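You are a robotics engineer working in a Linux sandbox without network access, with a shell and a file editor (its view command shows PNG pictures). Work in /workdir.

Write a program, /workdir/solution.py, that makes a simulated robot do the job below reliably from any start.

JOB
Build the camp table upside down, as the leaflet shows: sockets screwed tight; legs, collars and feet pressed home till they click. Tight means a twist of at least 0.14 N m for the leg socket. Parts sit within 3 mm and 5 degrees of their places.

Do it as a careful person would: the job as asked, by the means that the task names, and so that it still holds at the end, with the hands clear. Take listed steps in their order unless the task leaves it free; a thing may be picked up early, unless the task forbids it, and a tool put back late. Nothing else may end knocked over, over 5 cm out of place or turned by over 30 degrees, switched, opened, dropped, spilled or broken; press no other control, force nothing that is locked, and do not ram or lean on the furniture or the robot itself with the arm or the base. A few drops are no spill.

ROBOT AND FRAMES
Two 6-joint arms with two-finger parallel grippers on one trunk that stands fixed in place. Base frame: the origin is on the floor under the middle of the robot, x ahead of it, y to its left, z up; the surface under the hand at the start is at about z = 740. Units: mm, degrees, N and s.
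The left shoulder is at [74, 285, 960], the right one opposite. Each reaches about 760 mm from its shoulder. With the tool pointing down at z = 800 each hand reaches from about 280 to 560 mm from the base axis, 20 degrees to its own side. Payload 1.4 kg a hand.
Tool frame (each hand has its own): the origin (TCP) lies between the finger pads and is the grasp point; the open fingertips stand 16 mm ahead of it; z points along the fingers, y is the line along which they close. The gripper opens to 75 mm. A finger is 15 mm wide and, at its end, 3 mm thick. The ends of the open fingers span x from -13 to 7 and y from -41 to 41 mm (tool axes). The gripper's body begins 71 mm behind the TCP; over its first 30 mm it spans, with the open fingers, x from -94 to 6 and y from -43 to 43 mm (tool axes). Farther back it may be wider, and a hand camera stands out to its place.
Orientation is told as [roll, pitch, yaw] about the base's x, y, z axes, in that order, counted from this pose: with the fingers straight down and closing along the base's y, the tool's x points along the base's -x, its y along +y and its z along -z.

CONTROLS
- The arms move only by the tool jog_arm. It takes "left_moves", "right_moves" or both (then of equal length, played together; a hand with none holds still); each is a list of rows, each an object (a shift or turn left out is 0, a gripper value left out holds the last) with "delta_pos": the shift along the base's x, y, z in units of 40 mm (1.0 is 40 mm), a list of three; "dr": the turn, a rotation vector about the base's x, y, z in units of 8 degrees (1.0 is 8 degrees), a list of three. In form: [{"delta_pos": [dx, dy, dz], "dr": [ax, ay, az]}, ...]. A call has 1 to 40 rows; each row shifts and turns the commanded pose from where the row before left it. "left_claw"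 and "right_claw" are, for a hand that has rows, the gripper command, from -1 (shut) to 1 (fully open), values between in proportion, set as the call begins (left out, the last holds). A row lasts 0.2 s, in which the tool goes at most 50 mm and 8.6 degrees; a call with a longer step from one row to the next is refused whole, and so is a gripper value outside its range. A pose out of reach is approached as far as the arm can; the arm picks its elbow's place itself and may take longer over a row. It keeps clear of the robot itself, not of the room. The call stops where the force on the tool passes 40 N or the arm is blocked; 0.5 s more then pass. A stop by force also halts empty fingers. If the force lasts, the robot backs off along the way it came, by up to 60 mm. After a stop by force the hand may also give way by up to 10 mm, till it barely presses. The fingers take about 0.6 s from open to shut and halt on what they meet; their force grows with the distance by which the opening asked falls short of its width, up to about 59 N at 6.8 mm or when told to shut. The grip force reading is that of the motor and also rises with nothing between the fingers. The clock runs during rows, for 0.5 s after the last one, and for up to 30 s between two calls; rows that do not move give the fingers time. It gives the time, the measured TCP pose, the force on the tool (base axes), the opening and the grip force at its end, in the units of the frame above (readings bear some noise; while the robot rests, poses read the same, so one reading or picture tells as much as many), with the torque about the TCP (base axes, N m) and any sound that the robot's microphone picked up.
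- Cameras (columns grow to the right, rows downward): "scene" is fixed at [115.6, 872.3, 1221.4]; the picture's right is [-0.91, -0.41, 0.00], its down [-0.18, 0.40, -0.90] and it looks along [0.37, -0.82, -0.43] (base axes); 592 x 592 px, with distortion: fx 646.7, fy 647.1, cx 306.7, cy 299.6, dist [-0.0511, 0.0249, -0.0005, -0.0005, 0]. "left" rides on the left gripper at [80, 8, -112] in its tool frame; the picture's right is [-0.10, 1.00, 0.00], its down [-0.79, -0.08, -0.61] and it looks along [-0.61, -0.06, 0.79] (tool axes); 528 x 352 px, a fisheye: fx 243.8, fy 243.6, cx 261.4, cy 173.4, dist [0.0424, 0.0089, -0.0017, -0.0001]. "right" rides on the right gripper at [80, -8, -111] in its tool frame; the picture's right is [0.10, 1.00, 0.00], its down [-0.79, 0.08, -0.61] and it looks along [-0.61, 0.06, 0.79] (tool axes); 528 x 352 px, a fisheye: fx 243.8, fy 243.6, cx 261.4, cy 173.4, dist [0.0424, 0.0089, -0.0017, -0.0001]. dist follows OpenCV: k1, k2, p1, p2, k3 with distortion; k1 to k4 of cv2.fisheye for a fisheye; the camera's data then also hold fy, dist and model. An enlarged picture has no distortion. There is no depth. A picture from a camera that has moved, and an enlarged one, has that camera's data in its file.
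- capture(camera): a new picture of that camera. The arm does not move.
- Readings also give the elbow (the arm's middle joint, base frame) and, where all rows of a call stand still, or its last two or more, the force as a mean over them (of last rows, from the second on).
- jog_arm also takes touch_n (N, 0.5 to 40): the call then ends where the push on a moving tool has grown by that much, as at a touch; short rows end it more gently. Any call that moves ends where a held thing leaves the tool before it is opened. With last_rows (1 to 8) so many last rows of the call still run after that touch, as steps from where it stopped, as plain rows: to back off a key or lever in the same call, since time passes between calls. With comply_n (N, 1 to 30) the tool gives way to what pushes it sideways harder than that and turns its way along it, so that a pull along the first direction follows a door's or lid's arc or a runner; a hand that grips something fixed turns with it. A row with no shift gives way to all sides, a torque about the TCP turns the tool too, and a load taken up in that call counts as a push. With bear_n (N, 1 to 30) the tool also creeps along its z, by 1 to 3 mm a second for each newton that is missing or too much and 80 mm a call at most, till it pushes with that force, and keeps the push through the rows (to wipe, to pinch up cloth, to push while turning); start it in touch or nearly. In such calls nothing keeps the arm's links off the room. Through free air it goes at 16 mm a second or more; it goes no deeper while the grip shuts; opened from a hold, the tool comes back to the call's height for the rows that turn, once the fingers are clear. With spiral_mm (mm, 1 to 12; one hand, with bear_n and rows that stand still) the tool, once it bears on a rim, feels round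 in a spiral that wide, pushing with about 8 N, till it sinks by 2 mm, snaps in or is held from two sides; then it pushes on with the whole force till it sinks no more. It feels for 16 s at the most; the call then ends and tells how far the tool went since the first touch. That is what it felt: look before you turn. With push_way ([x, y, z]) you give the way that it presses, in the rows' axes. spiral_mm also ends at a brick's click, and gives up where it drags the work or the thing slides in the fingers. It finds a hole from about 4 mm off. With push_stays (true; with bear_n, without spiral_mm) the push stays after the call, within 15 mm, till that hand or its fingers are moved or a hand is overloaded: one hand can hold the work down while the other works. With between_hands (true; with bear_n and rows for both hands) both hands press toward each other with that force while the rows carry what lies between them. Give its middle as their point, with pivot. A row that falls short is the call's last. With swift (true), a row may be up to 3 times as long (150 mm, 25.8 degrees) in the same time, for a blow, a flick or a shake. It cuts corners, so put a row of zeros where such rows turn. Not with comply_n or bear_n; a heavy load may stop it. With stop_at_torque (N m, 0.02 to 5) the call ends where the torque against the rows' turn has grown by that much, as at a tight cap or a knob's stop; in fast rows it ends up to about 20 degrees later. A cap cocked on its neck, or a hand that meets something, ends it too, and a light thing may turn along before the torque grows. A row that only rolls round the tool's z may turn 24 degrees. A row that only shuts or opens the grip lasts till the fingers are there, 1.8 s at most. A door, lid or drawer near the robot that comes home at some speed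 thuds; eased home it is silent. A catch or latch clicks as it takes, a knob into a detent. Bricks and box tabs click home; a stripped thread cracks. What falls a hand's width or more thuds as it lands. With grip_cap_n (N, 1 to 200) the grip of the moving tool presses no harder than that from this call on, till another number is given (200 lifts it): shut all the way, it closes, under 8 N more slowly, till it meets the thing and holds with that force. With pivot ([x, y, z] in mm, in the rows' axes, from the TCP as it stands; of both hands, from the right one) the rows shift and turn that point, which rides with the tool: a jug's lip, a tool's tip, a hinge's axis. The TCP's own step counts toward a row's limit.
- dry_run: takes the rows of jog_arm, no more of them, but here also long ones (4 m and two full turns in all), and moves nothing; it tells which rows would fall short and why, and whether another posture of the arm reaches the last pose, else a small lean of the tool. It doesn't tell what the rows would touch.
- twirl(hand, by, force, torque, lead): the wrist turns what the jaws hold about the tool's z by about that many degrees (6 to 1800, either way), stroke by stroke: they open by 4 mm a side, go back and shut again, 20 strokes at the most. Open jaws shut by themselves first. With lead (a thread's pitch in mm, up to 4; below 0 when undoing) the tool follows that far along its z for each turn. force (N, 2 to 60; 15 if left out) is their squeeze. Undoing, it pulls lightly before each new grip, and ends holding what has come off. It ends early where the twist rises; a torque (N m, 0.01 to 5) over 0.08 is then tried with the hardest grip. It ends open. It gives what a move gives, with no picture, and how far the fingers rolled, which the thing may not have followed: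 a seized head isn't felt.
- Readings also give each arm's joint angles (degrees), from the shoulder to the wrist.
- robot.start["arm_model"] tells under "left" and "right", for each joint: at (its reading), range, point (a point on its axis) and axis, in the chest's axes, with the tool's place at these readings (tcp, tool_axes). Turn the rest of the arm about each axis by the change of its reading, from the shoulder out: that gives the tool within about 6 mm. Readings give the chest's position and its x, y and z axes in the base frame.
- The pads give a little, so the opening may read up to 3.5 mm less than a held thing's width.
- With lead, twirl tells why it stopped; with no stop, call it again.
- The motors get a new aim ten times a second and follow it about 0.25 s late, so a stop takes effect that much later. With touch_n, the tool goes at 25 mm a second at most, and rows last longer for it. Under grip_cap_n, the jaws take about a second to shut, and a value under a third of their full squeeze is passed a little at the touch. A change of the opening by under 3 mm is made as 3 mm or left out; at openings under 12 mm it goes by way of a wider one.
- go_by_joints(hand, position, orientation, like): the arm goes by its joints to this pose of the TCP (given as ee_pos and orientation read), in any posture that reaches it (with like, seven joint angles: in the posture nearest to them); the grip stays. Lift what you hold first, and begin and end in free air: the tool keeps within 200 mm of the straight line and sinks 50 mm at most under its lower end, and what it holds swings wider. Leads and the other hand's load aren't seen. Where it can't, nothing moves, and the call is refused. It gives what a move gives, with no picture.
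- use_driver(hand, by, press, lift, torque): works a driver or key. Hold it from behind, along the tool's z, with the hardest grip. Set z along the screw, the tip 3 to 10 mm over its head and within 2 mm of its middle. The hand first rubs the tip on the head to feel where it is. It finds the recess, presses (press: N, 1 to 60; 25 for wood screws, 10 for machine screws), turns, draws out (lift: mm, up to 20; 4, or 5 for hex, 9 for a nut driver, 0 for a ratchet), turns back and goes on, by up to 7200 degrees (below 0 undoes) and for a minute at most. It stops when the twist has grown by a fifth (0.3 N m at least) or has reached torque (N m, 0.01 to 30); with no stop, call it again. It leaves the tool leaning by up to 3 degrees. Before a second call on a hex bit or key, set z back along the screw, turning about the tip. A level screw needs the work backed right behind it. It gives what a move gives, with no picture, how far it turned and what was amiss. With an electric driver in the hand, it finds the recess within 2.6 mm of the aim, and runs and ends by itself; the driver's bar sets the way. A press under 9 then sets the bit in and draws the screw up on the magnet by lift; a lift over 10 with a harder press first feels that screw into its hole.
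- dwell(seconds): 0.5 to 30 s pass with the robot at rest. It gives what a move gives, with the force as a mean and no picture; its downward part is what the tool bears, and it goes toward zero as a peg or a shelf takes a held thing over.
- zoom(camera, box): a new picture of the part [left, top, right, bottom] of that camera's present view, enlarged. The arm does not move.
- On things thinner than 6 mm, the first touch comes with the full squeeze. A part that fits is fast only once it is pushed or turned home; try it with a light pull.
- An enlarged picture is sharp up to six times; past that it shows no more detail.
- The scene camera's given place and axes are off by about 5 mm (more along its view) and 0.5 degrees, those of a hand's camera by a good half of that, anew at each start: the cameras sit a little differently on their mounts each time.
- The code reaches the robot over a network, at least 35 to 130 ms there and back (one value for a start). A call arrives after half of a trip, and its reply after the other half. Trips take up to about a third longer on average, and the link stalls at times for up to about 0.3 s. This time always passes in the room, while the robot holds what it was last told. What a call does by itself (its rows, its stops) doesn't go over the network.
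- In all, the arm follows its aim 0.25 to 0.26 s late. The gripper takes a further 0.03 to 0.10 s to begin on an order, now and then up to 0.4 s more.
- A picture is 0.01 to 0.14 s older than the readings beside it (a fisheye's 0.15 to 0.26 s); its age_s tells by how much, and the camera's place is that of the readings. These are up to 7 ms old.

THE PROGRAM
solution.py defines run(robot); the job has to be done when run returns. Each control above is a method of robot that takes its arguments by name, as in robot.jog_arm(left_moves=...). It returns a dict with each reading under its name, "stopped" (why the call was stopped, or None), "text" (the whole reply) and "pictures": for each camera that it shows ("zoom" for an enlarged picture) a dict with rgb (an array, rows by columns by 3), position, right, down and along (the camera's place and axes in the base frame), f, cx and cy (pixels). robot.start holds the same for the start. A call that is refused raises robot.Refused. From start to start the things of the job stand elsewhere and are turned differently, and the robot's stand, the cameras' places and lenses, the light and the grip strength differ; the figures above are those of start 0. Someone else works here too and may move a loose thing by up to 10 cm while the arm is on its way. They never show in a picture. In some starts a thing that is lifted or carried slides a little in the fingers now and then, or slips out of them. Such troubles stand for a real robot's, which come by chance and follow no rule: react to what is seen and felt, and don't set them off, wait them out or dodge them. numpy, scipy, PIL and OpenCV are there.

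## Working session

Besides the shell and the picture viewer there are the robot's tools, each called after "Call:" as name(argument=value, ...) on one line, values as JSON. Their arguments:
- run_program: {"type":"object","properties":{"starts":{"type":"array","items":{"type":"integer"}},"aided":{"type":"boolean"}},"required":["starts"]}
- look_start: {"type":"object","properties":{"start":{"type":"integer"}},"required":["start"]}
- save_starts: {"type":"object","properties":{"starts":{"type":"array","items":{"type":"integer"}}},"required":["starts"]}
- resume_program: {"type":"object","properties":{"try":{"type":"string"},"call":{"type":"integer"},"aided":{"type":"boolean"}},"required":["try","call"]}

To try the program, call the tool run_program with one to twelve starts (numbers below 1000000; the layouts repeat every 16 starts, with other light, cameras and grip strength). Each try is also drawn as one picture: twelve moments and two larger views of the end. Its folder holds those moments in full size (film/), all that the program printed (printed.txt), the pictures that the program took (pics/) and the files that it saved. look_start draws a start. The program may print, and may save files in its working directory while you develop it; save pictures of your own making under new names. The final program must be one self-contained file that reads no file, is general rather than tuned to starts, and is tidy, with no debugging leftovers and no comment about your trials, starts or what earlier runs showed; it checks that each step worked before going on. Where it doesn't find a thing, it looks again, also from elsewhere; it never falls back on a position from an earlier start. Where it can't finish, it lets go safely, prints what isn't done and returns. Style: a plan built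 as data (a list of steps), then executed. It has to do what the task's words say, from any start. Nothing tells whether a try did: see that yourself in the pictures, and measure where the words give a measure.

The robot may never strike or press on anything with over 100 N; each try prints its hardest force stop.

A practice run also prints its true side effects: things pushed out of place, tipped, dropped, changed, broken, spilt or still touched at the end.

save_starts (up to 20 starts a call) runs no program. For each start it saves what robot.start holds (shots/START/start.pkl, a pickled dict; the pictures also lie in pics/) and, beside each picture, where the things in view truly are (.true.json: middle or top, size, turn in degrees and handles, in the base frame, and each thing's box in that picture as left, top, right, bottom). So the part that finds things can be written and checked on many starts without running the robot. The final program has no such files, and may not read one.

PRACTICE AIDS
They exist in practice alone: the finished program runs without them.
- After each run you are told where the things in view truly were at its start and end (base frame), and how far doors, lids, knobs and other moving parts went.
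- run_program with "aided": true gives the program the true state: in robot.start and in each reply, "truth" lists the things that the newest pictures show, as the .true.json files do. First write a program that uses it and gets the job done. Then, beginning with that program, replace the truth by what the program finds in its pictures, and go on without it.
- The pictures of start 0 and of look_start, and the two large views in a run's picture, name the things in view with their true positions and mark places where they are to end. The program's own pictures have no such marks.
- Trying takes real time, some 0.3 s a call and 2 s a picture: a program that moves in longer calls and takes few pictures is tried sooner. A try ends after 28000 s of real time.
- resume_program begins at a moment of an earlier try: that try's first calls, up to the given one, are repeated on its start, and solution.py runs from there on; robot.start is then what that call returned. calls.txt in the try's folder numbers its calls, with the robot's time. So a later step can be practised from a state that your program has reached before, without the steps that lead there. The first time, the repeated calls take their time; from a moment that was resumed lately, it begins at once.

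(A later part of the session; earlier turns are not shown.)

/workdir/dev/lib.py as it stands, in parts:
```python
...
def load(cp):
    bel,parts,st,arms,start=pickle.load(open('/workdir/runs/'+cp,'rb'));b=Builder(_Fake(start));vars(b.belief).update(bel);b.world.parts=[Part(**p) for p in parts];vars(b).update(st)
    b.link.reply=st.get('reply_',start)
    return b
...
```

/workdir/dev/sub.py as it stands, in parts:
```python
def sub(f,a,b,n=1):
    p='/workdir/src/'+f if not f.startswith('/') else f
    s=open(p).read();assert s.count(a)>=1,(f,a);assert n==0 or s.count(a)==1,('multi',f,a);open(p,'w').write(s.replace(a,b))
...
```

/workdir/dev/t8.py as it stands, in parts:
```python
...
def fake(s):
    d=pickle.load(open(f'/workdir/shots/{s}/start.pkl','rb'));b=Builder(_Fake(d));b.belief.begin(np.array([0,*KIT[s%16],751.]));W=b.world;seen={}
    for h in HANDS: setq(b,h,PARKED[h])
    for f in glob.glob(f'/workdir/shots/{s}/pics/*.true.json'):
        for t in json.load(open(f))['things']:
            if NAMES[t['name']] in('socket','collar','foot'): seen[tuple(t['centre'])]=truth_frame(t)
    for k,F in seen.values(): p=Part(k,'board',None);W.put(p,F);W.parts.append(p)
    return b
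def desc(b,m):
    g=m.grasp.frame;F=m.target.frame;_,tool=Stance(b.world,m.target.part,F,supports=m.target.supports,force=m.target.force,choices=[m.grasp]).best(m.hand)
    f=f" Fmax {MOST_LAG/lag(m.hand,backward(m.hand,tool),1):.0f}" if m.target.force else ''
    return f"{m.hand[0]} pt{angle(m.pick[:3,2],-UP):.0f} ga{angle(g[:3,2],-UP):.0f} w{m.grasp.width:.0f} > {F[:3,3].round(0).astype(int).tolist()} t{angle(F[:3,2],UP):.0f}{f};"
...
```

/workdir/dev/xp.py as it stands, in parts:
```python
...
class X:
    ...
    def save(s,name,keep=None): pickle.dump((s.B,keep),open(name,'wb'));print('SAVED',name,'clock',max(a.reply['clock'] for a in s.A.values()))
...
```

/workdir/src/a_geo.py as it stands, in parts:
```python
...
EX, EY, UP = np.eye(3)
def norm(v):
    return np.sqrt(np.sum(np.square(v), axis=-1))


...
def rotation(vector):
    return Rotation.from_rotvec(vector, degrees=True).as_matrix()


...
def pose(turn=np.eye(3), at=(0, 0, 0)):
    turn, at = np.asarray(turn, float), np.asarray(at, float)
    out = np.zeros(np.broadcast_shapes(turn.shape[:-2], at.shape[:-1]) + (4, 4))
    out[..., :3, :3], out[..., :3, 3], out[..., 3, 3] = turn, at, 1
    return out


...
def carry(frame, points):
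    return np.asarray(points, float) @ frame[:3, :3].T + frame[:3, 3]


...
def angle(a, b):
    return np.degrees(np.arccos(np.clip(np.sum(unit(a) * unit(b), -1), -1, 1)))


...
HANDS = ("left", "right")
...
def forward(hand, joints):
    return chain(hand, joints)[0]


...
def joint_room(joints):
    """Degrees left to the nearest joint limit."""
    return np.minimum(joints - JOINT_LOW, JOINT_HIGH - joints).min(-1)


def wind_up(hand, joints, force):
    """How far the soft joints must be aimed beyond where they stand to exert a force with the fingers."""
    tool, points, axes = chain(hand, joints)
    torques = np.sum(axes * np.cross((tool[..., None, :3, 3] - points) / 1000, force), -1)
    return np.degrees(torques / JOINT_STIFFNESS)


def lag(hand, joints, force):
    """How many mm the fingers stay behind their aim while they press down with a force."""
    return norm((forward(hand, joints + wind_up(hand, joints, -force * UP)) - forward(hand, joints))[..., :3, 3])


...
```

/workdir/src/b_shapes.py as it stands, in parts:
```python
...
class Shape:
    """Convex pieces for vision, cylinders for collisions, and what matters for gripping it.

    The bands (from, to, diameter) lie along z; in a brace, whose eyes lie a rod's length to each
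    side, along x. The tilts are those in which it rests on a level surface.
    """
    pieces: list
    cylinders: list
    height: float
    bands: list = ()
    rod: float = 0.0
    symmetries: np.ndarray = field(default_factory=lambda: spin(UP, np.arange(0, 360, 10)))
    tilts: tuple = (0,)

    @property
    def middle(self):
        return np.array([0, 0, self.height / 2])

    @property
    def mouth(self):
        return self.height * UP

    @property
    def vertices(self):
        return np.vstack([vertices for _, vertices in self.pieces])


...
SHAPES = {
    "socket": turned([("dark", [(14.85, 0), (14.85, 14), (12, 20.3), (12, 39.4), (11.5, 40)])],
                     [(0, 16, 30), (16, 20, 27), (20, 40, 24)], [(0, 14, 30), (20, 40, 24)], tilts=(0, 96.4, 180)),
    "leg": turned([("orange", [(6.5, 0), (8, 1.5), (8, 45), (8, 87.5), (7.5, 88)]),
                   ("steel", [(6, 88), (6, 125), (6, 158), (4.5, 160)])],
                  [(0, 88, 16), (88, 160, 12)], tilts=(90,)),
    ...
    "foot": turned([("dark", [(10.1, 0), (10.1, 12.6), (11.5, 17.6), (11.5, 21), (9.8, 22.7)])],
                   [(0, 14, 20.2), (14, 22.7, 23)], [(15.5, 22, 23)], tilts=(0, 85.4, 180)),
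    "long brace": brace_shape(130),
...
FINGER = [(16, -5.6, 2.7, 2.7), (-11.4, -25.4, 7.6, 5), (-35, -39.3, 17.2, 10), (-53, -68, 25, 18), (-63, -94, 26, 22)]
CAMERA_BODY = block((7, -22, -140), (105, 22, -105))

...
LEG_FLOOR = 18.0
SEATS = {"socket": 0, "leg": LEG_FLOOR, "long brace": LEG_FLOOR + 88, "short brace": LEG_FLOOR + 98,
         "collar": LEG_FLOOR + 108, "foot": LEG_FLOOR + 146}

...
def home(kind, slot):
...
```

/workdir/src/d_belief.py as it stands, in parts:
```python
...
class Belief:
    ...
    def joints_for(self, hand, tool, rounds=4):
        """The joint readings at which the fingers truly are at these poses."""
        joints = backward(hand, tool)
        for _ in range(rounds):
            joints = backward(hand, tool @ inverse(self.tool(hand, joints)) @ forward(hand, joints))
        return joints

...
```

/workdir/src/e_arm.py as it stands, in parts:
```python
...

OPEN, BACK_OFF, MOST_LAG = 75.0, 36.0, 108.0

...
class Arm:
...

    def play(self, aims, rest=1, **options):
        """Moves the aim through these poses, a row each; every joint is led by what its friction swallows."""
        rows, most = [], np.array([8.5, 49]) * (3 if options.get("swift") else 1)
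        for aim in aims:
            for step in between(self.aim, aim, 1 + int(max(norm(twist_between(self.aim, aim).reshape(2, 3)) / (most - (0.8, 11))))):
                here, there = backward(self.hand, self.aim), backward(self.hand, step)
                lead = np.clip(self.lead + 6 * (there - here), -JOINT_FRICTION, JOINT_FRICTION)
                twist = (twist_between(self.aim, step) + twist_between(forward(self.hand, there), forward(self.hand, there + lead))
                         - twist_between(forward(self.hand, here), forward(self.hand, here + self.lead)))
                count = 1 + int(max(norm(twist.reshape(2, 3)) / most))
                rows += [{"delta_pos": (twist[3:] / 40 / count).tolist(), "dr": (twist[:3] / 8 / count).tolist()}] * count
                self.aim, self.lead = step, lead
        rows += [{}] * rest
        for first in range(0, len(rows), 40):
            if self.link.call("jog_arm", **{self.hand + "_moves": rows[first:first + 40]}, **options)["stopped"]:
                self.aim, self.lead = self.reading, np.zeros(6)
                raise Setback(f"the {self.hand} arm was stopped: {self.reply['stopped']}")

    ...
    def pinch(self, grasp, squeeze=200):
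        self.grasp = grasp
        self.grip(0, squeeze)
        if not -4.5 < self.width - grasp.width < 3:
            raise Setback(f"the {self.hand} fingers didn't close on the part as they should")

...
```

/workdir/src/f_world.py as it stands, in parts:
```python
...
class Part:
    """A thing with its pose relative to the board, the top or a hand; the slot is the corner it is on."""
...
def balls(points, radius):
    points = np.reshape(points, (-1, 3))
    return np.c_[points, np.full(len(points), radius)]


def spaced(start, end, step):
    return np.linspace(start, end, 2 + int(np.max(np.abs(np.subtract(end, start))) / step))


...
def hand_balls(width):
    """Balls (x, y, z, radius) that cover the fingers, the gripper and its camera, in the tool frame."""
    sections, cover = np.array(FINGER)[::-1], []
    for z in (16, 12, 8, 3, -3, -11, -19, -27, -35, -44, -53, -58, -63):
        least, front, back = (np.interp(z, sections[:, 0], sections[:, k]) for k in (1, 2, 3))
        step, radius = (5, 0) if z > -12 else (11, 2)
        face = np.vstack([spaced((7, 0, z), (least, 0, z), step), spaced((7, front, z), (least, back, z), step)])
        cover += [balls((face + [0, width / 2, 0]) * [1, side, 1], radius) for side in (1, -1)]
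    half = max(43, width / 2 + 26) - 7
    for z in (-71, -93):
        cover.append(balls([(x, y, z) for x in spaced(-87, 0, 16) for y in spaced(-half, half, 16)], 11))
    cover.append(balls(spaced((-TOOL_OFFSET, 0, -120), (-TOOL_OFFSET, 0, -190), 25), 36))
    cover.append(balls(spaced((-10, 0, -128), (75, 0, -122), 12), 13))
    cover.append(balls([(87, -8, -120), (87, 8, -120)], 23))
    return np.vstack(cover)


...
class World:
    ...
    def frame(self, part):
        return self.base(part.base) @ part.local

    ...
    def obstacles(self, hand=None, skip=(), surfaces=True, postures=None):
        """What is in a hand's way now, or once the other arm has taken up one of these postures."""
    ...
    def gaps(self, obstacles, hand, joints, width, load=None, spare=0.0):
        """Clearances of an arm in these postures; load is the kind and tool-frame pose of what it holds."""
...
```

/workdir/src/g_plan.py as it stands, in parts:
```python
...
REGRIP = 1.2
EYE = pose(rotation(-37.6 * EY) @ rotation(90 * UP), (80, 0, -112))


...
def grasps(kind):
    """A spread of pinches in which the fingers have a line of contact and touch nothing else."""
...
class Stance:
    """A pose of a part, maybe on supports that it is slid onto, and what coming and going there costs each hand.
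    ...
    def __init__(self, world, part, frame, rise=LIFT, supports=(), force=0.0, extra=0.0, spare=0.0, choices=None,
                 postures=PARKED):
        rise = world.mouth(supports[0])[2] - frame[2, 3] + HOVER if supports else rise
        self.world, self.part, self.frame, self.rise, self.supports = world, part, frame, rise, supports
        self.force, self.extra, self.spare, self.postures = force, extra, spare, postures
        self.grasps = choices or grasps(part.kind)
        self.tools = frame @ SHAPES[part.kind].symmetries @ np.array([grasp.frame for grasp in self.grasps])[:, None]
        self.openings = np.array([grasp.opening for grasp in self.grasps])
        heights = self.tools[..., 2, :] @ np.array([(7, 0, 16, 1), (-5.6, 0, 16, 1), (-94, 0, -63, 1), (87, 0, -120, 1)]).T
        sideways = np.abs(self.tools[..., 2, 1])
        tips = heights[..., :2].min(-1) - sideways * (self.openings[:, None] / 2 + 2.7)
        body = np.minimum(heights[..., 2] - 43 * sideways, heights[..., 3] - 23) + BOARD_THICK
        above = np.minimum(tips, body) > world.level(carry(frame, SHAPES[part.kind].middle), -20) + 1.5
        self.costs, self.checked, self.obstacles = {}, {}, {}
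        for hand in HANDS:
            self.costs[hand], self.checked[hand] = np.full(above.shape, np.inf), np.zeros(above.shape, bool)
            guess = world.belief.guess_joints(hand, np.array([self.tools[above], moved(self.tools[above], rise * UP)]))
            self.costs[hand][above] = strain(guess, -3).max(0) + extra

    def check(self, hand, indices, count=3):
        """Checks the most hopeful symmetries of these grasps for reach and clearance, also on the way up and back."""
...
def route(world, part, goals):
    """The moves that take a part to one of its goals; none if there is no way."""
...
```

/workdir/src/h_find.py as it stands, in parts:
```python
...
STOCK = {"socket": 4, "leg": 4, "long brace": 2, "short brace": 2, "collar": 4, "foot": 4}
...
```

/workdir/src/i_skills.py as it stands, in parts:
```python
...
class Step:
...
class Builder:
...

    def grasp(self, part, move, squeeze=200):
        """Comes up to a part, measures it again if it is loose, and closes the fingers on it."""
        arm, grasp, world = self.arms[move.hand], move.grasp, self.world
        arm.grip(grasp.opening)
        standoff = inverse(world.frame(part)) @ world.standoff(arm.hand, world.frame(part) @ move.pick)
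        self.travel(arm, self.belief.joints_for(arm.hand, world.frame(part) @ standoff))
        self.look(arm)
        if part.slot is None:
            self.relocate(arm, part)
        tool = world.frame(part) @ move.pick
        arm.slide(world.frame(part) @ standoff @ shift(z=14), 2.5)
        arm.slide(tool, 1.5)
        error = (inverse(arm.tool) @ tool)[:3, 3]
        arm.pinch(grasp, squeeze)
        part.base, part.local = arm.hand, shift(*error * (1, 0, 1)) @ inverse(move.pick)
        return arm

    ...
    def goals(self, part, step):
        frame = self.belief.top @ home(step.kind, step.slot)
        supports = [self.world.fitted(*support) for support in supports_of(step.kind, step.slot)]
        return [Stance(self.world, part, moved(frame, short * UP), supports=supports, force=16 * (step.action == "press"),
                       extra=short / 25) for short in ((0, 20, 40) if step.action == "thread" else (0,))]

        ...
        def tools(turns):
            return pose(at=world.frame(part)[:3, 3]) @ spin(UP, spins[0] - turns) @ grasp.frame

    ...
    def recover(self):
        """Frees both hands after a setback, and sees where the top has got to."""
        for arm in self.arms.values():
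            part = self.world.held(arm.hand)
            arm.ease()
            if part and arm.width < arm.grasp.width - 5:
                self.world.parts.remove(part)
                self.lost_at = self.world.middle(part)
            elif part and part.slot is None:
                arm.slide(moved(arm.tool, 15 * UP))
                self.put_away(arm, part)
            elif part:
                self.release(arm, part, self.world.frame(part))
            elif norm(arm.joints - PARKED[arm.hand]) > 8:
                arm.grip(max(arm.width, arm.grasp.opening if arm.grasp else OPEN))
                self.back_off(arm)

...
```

```bash
cd /workdir && W=170 dev/o 026_start7 737 9999 all | grep -v -e ' obs ' -e 'survey' -e '\. follow' -e '\. slide' -e '\. settle' -e '\. ease' -e 'relocate' -e 'measure_hold' -e ' deliver' -e ' place '| head -70; W=170 dev/o 026_start7 695 700 all;  W=170 dev/o 026_start7 708 712 all; cat /tmp/t8.txt | grep -e NONE -e start -e stroke -e Error| tr '\n' ' ' | sed 's/start/\nstart/g; s/  */ /g; s/np.float64//g'
```

```text
[737 1173] fit collar [434. 98.6 969.6] tilt 2.3 q0.90 n70 moved [ 1.4 -1.2 0. -0.5 -0.1 -1.5]
[738 1174] gauge right <collar right None> [<leg top 3>]
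[742 1177] fit leg [439.1 103.7 937.1] tilt 0.0 q0.65 n129 moved [ 0. -0. 0. 2.2 1.7 1.6]
[742 1177] fit leg [437.7 103.6 935.9] tilt 0.0 q0.57 n134 moved [0. 0. 0. 0.7 1.6 0.4]
[742 1177] fit collar [435.3 98.3 948.9] tilt 0.8 q0.81 n104 moved [-0.5 0.6 0.1 -1.7 -2.6 0.5]
[742 1177] sd [ 8. 8.2 14.8 2.4 2.4 6.7] eyes [-262. 161. 148.] [-74. -96. 80.]
[747 1183] seek [437.5 100.8 957. ]
[748 1184] . seek [437.7 100. 954.1] lag [ 0. -0.4 0.4 -0.2 0.9 -0.5] F [1.1 2.2 0.7] Mz 0.01 w 19.4
[749 1185] . seek [436.6 99.3 950.7] lag [ 0. -0.3 0.3 0.2 0.6 0.6] F [0.4 1.1 1.3] Mz 0.01 w 19.4
[750 1186] . seek [436.9 99.3 946.5] lag [ 0.4 -0.6 0.3 0.6 1.4 3.4] F [1.1 1.3 0. ] Mz -0.01 w 19.4
[750 1186] = True
[750 1186] lower [437.5 100.8 905. ] -1
[756 1193] = -1.78
[756 1193] = [437.5 100.8 905. ]
[756 1193] press [437.5 100.8 905. ]
[757 1194] . press [435.8 99.5 902.1] lag [ -1.9 1.7 0.2 -4.3 -5.8 -14.3] F [-0.1 -0.3 3.4] Mz -0.01 w 19.4
[758 1195] . press [435.1 100. 900.7] lag [ -4.3 3.6 0.1 -10. -13.7 -28.9] F [-3.7 -4. 5.7] Mz 0.02 w 19.4
[759 1196] . press [436.1 98.5 900.6] lag [ -6.4 5.6 0.3 -17.9 -20.1 -44.4] F [2.5 3.5 9.3] Mz -0.03 w 19.4
[760 1197] . press [434.8 99.4 899. ] lag [ -8.7 7.5 -0.1 -23.5 -29.1 -56.5] F [ 0. 0. 11.2] Mz 0.0 w 19.4
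[761 1198] . press [434.2 99.1 897.8] lag [-10.8 9.3 -0.1 -30.3 -37.4 -69.6] F [-2.1 -1.4 14.5] Mz -0.03 w 19.4
[762 1199] . press [433.8 98.2 896.6] lag [-13. 11.2 -0.2 -37.5 -45.4 -81.9] F [-1.3 -0.5 17.4] Mz -0.01 w 19.4
[765 1203] . press [432. 96.8 897.3] lag [ -9.6 8.3 -0.2 -26.6 -33.4 -66.5] F [-3.7 -1.6 12.8] Mz -0.05 w 19.4 heard: snap
[765 1203] = True
[765 1203] release right <collar right 3> [436.9 102.1 883.5]
[767 1206] . grip [434.2 99. 903.5] lag [-0.6 0.3 0.1 -2.2 -2.1 -6.3] F [-0.9 -0.2 0.1] Mz -0.02 w 36.4
[768 1208] confirm right <collar top 3>
[770 1208] fit collar [437.2 100.4 882.2] tilt 0.0 q0.79 n99 moved [ 0. -0. 0. 0.9 0.3 -0.9]
[770 1208] sd [2.9 2.9 3. 7. 4.3 5.8] eyes [-262. 160. 216.]
[770 1208] = fit q0.79
[770 1208] CHECKPOINT cp18 pics 58 cpu 52
[770 1208] perform foot/3
[770 1208] press foot/3
[770 1208] grasp <foot board None> M(right ga30+ w23 [-4.7 0. 26.5] S[436.4 100.1 921. ]t0)
[771 1210] . grip [414. 75.9 948.7] lag [ 0.7 -0.4 -0.1 1.6 2.2 7.6] F [1.1 2.1 1. ] Mz 0.02 w 36.4
[775 1217] fit foot [ 541.2 -267.7 762.7] tilt 0.8 q0.98 n93 moved [ 0. -0.3 0.2 0.7 0.4 0.2]
[781 1224] . grip [ 536.1 -266.9 776.5] lag [-0.1 0.1 -0.1 0.4 -0.1 0.5] F [0.9 0.1 0.9] Mz -0.01 w 13.3
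[781 1224] SETBACK the right fingers didn't close on the part as they should
the right fingers didn't close on the part as they should
[781 1224] recover
[784 1228] . grip [ 536.1 -267. 776.5] lag [-0.2 -0.1 -0. 0. 0.1 0. ] F [-0.6 0.3 -0.6] Mz -0.01 w 37.2
[785 1229] perform foot/3
[785 1229] press foot/3
[785 1229] grasp <foot board None> M(right ga30+ w23 [-4.7 0. 26.5] S[436.4 99.7 921. ]t0)
[786 1231] . grip [ 515.9 -267.4 805. ] lag [-0. -0.2 -0.1 1.6 0.1 2.4] F [ 0.1 0. -0.1] Mz -0.02 w 37.2
[789 1232] fit foot [ 541.1 -267.9 762.7] tilt 1.2 q0.98 n95 moved [-0.1 -0.4 -0. -0.1 -0.1 0.2]
[792 1237] . grip [ 537.3 -268.8 778.9] lag [ 0.1 0.2 0.1 -1.9 0.6 -0.6] F [-1.1 0.3 0.8] Mz 0.0 w 13.3
[792 1237] SETBACK the right fingers didn't close on the part as they should
the right fingers didn't close on the part as they should
[792 1237] recover
[795 1240] . grip [ 537.9 -270.3 779.5] lag [ 0.2 0.1 -0. -0.6 1.5 -0.7] F [-1.3 -0.3 0.7] Mz 0.01 w 37.1
[796 1242] CHECKPOINT cp20 pics 62 cpu 56
[796 1242] END pics 62 cpu 56
[695 1116] . press [600.9 99.3 898.2] lag [ 5.2 16.2 -0. -58.3 19.4 -80.9] F [-3.3 1. 17. ] Mz 0.01 w 19.4
[696 1118] . ease [603.5 97.7 902.6] lag [ 0.5 1. -0.2 -2.9 1.5 -4.1] F [ 5.5 -1.4 0.9] Mz -0.01 w 19.4
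[698 1120] . press [599.5 101. 898.3] lag [ 4. 12.9 0. -43.9 13.2 -68.7] F [-2.8 0.5 13.1] Mz 0.02 w 19.4 heard: snap
[698 1120] = True
[698 1120] release left <collar left 1> [608.4 95.8 884.6]
[699 1121] . ease [601.1 100. 900.5] lag [ 0.3 0.7 -0.2 -1.8 1. -2. ] F [-1.1 -0.3 -1.3] Mz -0.01 w 19.4
[700 1123] . grip [601.7 100.5 901.8] lag [ 0.2 0.8 -0.3 -2.4 0.5 -3.3] F [-1.1 0.7 -0.5] Mz -0.01 w 36.4
[708 1135] fit foot [ 537.5 -264. 764.2] tilt 0.6 q0.83 n79 moved [-0.2 0.2 0.2 3.4 1.2 0.2]
[711 1140] . grip [ 532.2 -265.2 779. ] lag [ 0.2 0.2 0. -0.9 -0.4 -0.6] F [0. 0. 0.1] Mz 0.02 w 13.1
[711 1140] SETBACK the right fingers didn't close on the part as they should
the right fingers didn't close on the part as they should
[711 1140] recover
[712 1141] . ease [ 313.7 291.2 1254.2] lag [ 0. -0.1 0.1 -0.2 0.2 0.3] F [-0.8 0.9 -1.4] Mz 0.02 w 36.4

start 0 (435, 50) stroke ('left', 10, (170.0)) stroke ('left', 0, (170.0)) stroke ('right', 20, (100.0)) 
start 1 (435, 100) stroke ('left', 10, (170.0)) stroke ('left', 0, (170.0)) stroke ('left', 40, (130.0)) 
start 2 (535, 0) stroke ('left', 40, (110.0)) stroke ('left', 0, (170.0)) stroke ('right', 40, (100.0)) foot 3 0.4s [ 744. -292. 740.] 0 NONE 
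start 3 (485, 0) stroke ('left', 30, (140.0)) stroke ('left', 0, (170.0)) stroke ('right', 30, (110.0)) 
start 4 (535, 100) stroke ('left', 40, (130.0)) stroke ('left', 0, (170.0)) stroke ('right', 50, (80.0)) 
start 5 (435, 200) stroke ('left', 10, (170.0)) stroke ('left', 0, (170.0)) socket 0 0.3s [628. -95. 756.] 0 NONE stroke ('left', 30, (160.0)) 
start 6 (485, 50) stroke ('left', 20, (150.0)) stroke ('left', 0, (170.0)) stroke ('right', 30, (100.0)) 
start 7 (535, -50) stroke ('left', 50, (110.0)) stroke ('left', 0, (170.0)) stroke ('right', 40, (110.0)) 
start 8 (485, 50) stroke ('left', 20, (150.0)) stroke ('left', 0, (170.0)) stroke ('right', 30, (100.0)) 
start 9 (385, 100) stroke ('left', 0, (170.0)) stroke ('left', 0, (170.0)) stroke ('left', 30, (150.0)) 
start 10 (485, 50) stroke ('left', 20, (150.0)) stroke ('left', 0, (170.0)) stroke ('right', 30, (100.0)) 
start 11 (435, 0) stroke ('left', 10, (170.0)) stroke ('left', 0, (170.0)) socket 0 0.6s [ 630. -288. 756.] 0 NONE stroke ('right', 30, (130.0)) 
start 12 (535, -50) stroke ('left', 50, (110.0)) stroke ('left', 0, (170.0)) socket 0 0.3s [ 714. -319. 756.] 0 NONE stroke ('right', 40, (110.0)) 
start 13 (385, 0) stroke ('left', 0, (170.0)) stroke ('left', 0, (170.0)) stroke ('right', 10, (110.0)) 
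start 14 (385, 50) stroke ('left', 0, (170.0)) stroke ('left', 0, (170.0)) stroke ('right', 10, (110.0)) collar 3 0.8s [222. 11. 747.] 0 NONE 
start 15 (435, 50) stroke ('left', 10, (170.0)) stroke ('left', 0, (170.0)) stroke ('right', 20, (100.0)) 
```

View /workdir/runs/026_start7/film.png

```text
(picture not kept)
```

```bash
cd /workdir && cat > /tmp/e.py <<'E'
exec(open('/workdir/dev/sub.py').read())
sub('b_shapes.py','''"long brace": LEG_FLOOR + 88, "short brace": LEG_FLOOR + 98,
         "collar": LEG_FLOOR + 108,''','''"long brace": LEG_FLOOR + 85, "short brace": LEG_FLOOR + 95,
         "collar": LEG_FLOOR + 106,''')
sub('b_shapes.py','''    tilts: tuple = (0,)
''','''    tilts: tuple = (0,)
    squeeze: float = 200.0
''')
sub('b_shapes.py','[(15.5, 22, 23)], tilts=(0, 85.4, 180)),','[(0, 12.6, 20.2), (15.5, 22, 23)], tilts=(0, 85.4, 180), squeeze=20),')
sub('a_geo.py','''    """How many mm the fingers stay behind their aim while they press down with a force."""
    return norm((forward(hand, joints + wind_up(hand, joints, -force * UP)) - forward(hand, joints))[..., :3, 3])''',
'''    """How many mm the fingers stay behind their aim, along any base axis, while they press down with a force."""
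    return np.abs(forward(hand, joints + wind_up(hand, joints, -force * UP)) - forward(hand, joints))[..., :3, 3].max(-1)''')
sub('e_arm.py','MOST_LAG = 75.0, 36.0, 108.0','MOST_LAG = 75.0, 36.0, 88.0')
sub('e_arm.py','''        if not -4.5 < self.width - grasp.width < 3:''','''        if not self.holding or self.width > grasp.width + 3:''')
sub('e_arm.py','''    def play(self''','''    @property
    def holding(self):
        return self.width > 0.68 * self.grasp.width

    def play(self''')
sub('i_skills.py','if part and arm.width < arm.grasp.width - 5:','if part and not arm.holding:')
sub('i_skills.py','def grasp(self, part, move, squeeze=200):','def grasp(self, part, move):')
sub('i_skills.py','arm.pinch(grasp, squeeze)','arm.pinch(grasp, SHAPES[part.kind].squeeze)')
sub('f_world.py','''    cover.append(balls(spaced((-10, 0, -128), (75, 0, -122), 12), 13))
    cover.append(balls([(87, -8, -120), (87, 8, -120)], 23))
''','''    cover.append(balls(spaced((-10, 0, -128), (75, 0, -122), 12), 13))
    cover.append(balls(carry(EYE, [(x, y, z) for x in (-15, 0, 15) for y in (-15, 0, 15) for z in (-5, -18)]), 7))
''')
sub('g_plan.py','EYE = pose(rotation(-37.6 * EY) @ rotation(90 * UP), (80, 0, -112))\n','')
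sub('b_shapes.py','CAMERA_BODY =','EYE = pose(rotation(-37.6 * EY) @ rotation(90 * UP), (80, 0, -112))\nCAMERA_BODY =')
sub('g_plan.py','heights[..., 3] - 23)','heights[..., 3] - 19)')
E
python /tmp/e.py; cat dev/cam.py | head -30; cat > dev/t15.py <<'E'
__name__='x';exec(open('/workdir/dev/t8.py').read())
def why(b,p):
    W=b.world;S=Stance(W,p,W.frame(p));print('tilt',angle(W.frame(p)[:3,2],UP),W.frame(p)[:3,2],W.middle(p))
    for h in HANDS:
        n0=np.isfinite(S.costs[h]).sum();c=S.costs[h].copy();S.check(h,np.arange(len(S.grasps)),36);print(h,'hopeful',n0,'ok',np.isfinite(S.costs[h]).sum(),S.costs[h].min())
        g,k=np.nonzero(np.isfinite(c))
        if not len(g): continue
        q=W.belief.joints_for(h,S.tools[g,k]);gaps=np.array([W.gaps(S.obstacles[h],h,q[i:i+1],S.openings[g[i]])[0] for i in range(len(g))]);room=joint_room(q)
        for i in np.argsort(-np.minimum(gaps,room))[:4]: print('  tilt',angle(S.tools[g[i],k[i]][:3,2],-UP).round(),'w',S.grasps[g[i]].width,'gap',gaps[i].round(1),'q',q[i].round(),'cost',S.costs[h][g[i],k[i]])
for s,at in((2,(744,-292,750)),(14,(222,11,750))):
    b=fake(s);W=b.world;p=min((p for p in W.parts if p.kind in STOCK),key=lambda p:norm(W.middle(p)-at))
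    W.parts=[q for q in W.parts if q is p or q.kind in('cup','stud')]
    for k in range(4): W.parts+=[Part(kd,'top',home(kd,k),k) for kd in('socket','leg')]
    why(b,p);ms=route(W,p,b.goals(p,Step(p.kind,2,'press')));print([desc(b,m) for m in ms])
E
python dev/t15.py
```

```text
from kin import *
def cam_pose(p):
    U,_,V=np.linalg.svd(np.c_[p['right'],p['down'],p['along']]);return pose(U@V,p['position'])
def to_px(p,X):
    X=np.asarray(X,float);m=p.get('model');f=p['f'];fy=p.get('fy',f)
    if m=='fisheye':
        r=np.maximum(np.hypot(X[...,0],X[...,1]),1e-9);t=np.arctan2(r,X[...,2]);k=p['dist'];t2=t*t
        s=t*(1+t2*(k[0]+t2*(k[1]+t2*(k[2]+t2*k[3]))))/r
        u,v=X[...,0]*s,X[...,1]*s
    else:
        z=np.maximum(X[...,2],1e-3);u,v=X[...,0]/z,X[...,1]/z
        if m:
            k=p['dist'];r2=np.minimum(u*u+v*v,1.5);g=1+r2*(k[0]+r2*(k[1]+r2*k[4]))
            u,v=u*g+2*k[2]*u*v+k[3]*(r2+2*u*u),v*g+k[2]*(r2+2*v*v)+2*k[3]*u*v
    return np.stack([p['cx']+f*u,p['cy']+fy*v],-1)
def project(p,C,X): return to_px(p,(np.asarray(X,float)-C[:3,3])@C[:3,:3])
def rays(p,uv):
    uv=np.asarray(uv,float);m=p.get('model');u=(uv[...,0]-p['cx'])/p['f'];v=(uv[...,1]-p['cy'])/p.get('fy',p['f'])
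    if m=='fisheye':
        r=np.maximum(np.hypot(u,v),1e-9);t=r.copy();k=p['dist']
        for _ in range(8): t2=t*t;t=r/(1+t2*(k[0]+t2*(k[1]+t2*(k[2]+t2*k[3]))))
        return np.stack([u/r*np.sin(t),v/r*np.sin(t),np.cos(t)],-1)
    if m:
        k=p['dist'];a,b=u,v
        for _ in range(6):
            r2=a*a+b*b;g=1+r2*(k[0]+r2*(k[1]+r2*k[4]))
            a,b=(u-2*k[2]*a*b-k[3]*(r2+2*a*a))/g,(v-k[2]*(r2+2*b*b)-2*k[3]*a*b)/g
        u,v=a,b
    d=np.stack([u,v,np.ones_like(u)],-1);return d/np.linalg.norm(d,axis=-1,keepdims=True)
def on_plane(p,C,uv,z):
tilt 0.0 [0. 0. 1.] [ 744. -292.  751.]
left hopeful 0 ok 0 inf
right hopeful 18 ok 4 1.0479250011769043
  tilt 50.0 w 23 gap 2.9 q [ -2.  79.  37.  15.  78. -10.] cost 1.364119403879851
  tilt 50.0 w 23 gap 2.9 q [  4.  80.  35.  17. 105.  13.] cost 1.5948086084898374
  tilt 50.0 w 23 gap 2.9 q [ 2. 78. 41. 12. 96.  5.] cost 1.0809194038116603
  tilt 50.0 w 23 gap 2.9 q [ 0. 77. 41. 11. 87. -3.] cost 1.0479250011769043
['r pt50 ga50 w23 > [450, -130, 921] t0 Fmax 14;']
tilt 42.99999999999999 [-0.58 -0.35  0.73] [218.   9. 751.]
left hopeful 59 ok 0 inf
  tilt 27.0 w 22 gap -4.1 q [ 42.  42. 112.  35.  64.  71.] cost inf
  tilt 37.0 w 22 gap -6.1 q [ 38.  48. 107.  39.  56.  65.] cost inf
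  tilt 37.0 w 22 gap -7.5 q [ 39.  48. 108.  38.  55.  66.] cost inf
  tilt 47.0 w 22 gap -18.7 q [ 36.  56. 101.  46.  48.  58.] cost inf
right hopeful 26 ok 0 inf
  tilt 27.0 w 22 gap -4.1 q [55. 65. 66. 74. 79. 22.] cost inf
  tilt 37.0 w 22 gap -7.5 q [54. 75. 52. 87. 76. 19.] cost inf
  tilt 3.0 w 22 gap -21.0 q [ 60.  37. 107.  33.  91.  29.] cost inf
  tilt 7.0 w 22 gap -22.8 q [ 57.  34. 113.  27.  86.  34.] cost inf
[]
```

```bash
cd /workdir && grep -h -o '{[^{]*"lock collar"[^}]*}' shots/14/pics/*.true.json | cut -c1-330 | sort -u | head; python - <<'E'
import json,glob
from PIL import Image
ims=[]
for f in glob.glob('/workdir/shots/14/pics/*.true.json'):
    for t in json.load(open(f))['things']:
        if t['name']=='lock collar' and t['centre'][0]<240:
            print(f,t);b=t['box'];im=Image.open(f.replace('.true.json','.png'));cx,cy=(b[0]+b[2])/2,(b[1]+b[3])/2
            ims.append(im.crop((cx-35,cy-35,cx+35,cy+35)).resize((420,420),Image.BICUBIC))
W=Image.new('RGB',(420*len(ims),420))
for i,m in enumerate(ims): W.paste(m,(420*i,0))
W.save('/tmp/t.png')
E
python - <<'E'
import json,glob
for s in range(16):
    seen={}
    for f in glob.glob(f'/workdir/shots/{s}/pics/*.true.json'):
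        for t in json.load(open(f))['things']:
            if t['name'] in('lock collar','leg socket','rubber foot'): seen[tuple(t['centre'])]=t
    print(s,[sum(t['name']==n for t in seen.values()) for n in('leg socket','lock collar','rubber foot')],[(t['name'][-6:],t['tilt']) for t in seen.values() if t['tilt']>2])
E
```

```text
{"name": "lock collar", "centre": [218.0, 9.0, 751.0], "size": [22.0, 22.0, 12.0], "yaw": -59.0, "tilt": 43, "foot_top_z": [736.0, 766.0], "box": [240, 22, 259, 42]}
{"name": "lock collar", "centre": [218.0, 9.0, 751.0], "size": [22.0, 22.0, 12.0], "yaw": -59.0, "tilt": 43, "foot_top_z": [736.0, 766.0], "box": [356, 325, 368, 338]}
{"name": "lock collar", "centre": [218.0, 9.0, 751.0], "size": [22.0, 22.0, 12.0], "yaw": -59.0, "tilt": 43, "foot_top_z": [736.0, 766.0], "box": [432, 44, 450, 63]}
{"name": "lock collar", "centre": [318.0, -152.0, 757.0], "size": [22.0, 22.0, 12.0], "yaw": 95.0, "tilt": 0, "foot_top_z": [751.0, 763.0], "box": [149, 117, 165, 134]}
{"name": "lock collar", "centre": [318.0, -152.0, 757.0], "size": [22.0, 22.0, 12.0], "yaw": 95.0, "tilt": 0, "foot_top_z": [751.0, 763.0], "box": [325, 83, 343, 100]}
{"name": "lock collar", "centre": [318.0, -152.0, 757.0], "size": [22.0, 22.0, 12.0], "yaw": 95.0, "tilt": 0, "foot_top_z": [751.0, 763.0], "box": [384, 240, 396, 252]}
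{"name": "lock collar", "centre": [454.0, -283.0, 757.0], "size": [22.0, 22.0, 12.0], "yaw": 49.0, "tilt": 0, "foot_top_z": [751.0, 763.0], "box": [123, 192, 136, 205]}
{"name": "lock collar", "centre": [454.0, -283.0, 757.0], "size": [22.0, 22.0, 12.0], "yaw": 49.0, "tilt": 0, "foot_top_z": [751.0, 763.0], "box": [233, 150, 247, 165]}
{"name": "lock collar", "centre": [454.0, -283.0, 757.0], "size": [22.0, 22.0, 12.0], "yaw": 49.0, "tilt": 0, "foot_top_z": [751.0, 763.0], "box": [387, 158, 398, 170]}
/workdir/shots/14/pics/000_scene.true.json {'name': 'lock collar', 'centre': [218.0, 9.0, 751.0], 'size': [22.0, 22.0, 12.0], 'yaw': -59.0, 'tilt': 43, 'foot_top_z': [736.0, 766.0], 'box': [356, 325, 368, 338]}
/workdir/shots/14/pics/000_right.true.json {'name': 'lock collar', 'centre': [218.0, 9.0, 751.0], 'size': [22.0, 22.0, 12.0], 'yaw': -59.0, 'tilt': 43, 'foot_top_z': [736.0, 766.0], 'box': [432, 44, 450, 63]}
/workdir/shots/14/pics/000_left.true.json {'name': 'lock collar', 'centre': [218.0, 9.0, 751.0], 'size': [22.0, 22.0, 12.0], 'yaw': -59.0, 'tilt': 43, 'foot_top_z': [736.0, 766.0], 'box': [240, 22, 259, 42]}
0 [3, 3, 3] [('socket', 96), ('socket', 96), ('socket', 96)]
1 [3, 3, 3] [('socket', 96), ('socket', 97), ('socket', 96)]
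2 [3, 3, 3] [('socket', 74), ('socket', 96), ('socket', 96)]
3 [3, 3, 3] [('socket', 96), ('socket', 95), ('socket', 96)]
4 [3, 3, 3] [('socket', 95), ('socket', 96), ('socket', 96)]
5 [3, 3, 3] [('socket', 96), ('socket', 96), ('socket', 95)]
6 [3, 3, 3] [('socket', 96), ('socket', 96), ('socket', 96)]
7 [3, 3, 3] [('socket', 96), ('socket', 96)]
8 [3, 3, 3] [('socket', 99), ('socket', 96), ('socket', 96)]
9 [3, 3, 3] [('socket', 95), ('socket', 96), ('socket', 96)]
10 [3, 3, 3] [('socket', 96), ('socket', 96), ('socket', 96)]
11 [3, 3, 3] [('socket', 96), ('socket', 96)]
12 [3, 3, 3] [('socket', 96), ('socket', 96), ('socket', 96)]
13 [3, 3, 3] [('socket', 121), ('socket', 96), ('socket', 77)]
14 [3, 3, 3] [('socket', 95), ('socket', 96), ('collar', 43), ('socket', 96)]
15 [3, 3, 3] [('socket', 96), ('socket', 96), ('socket', 96)]
```

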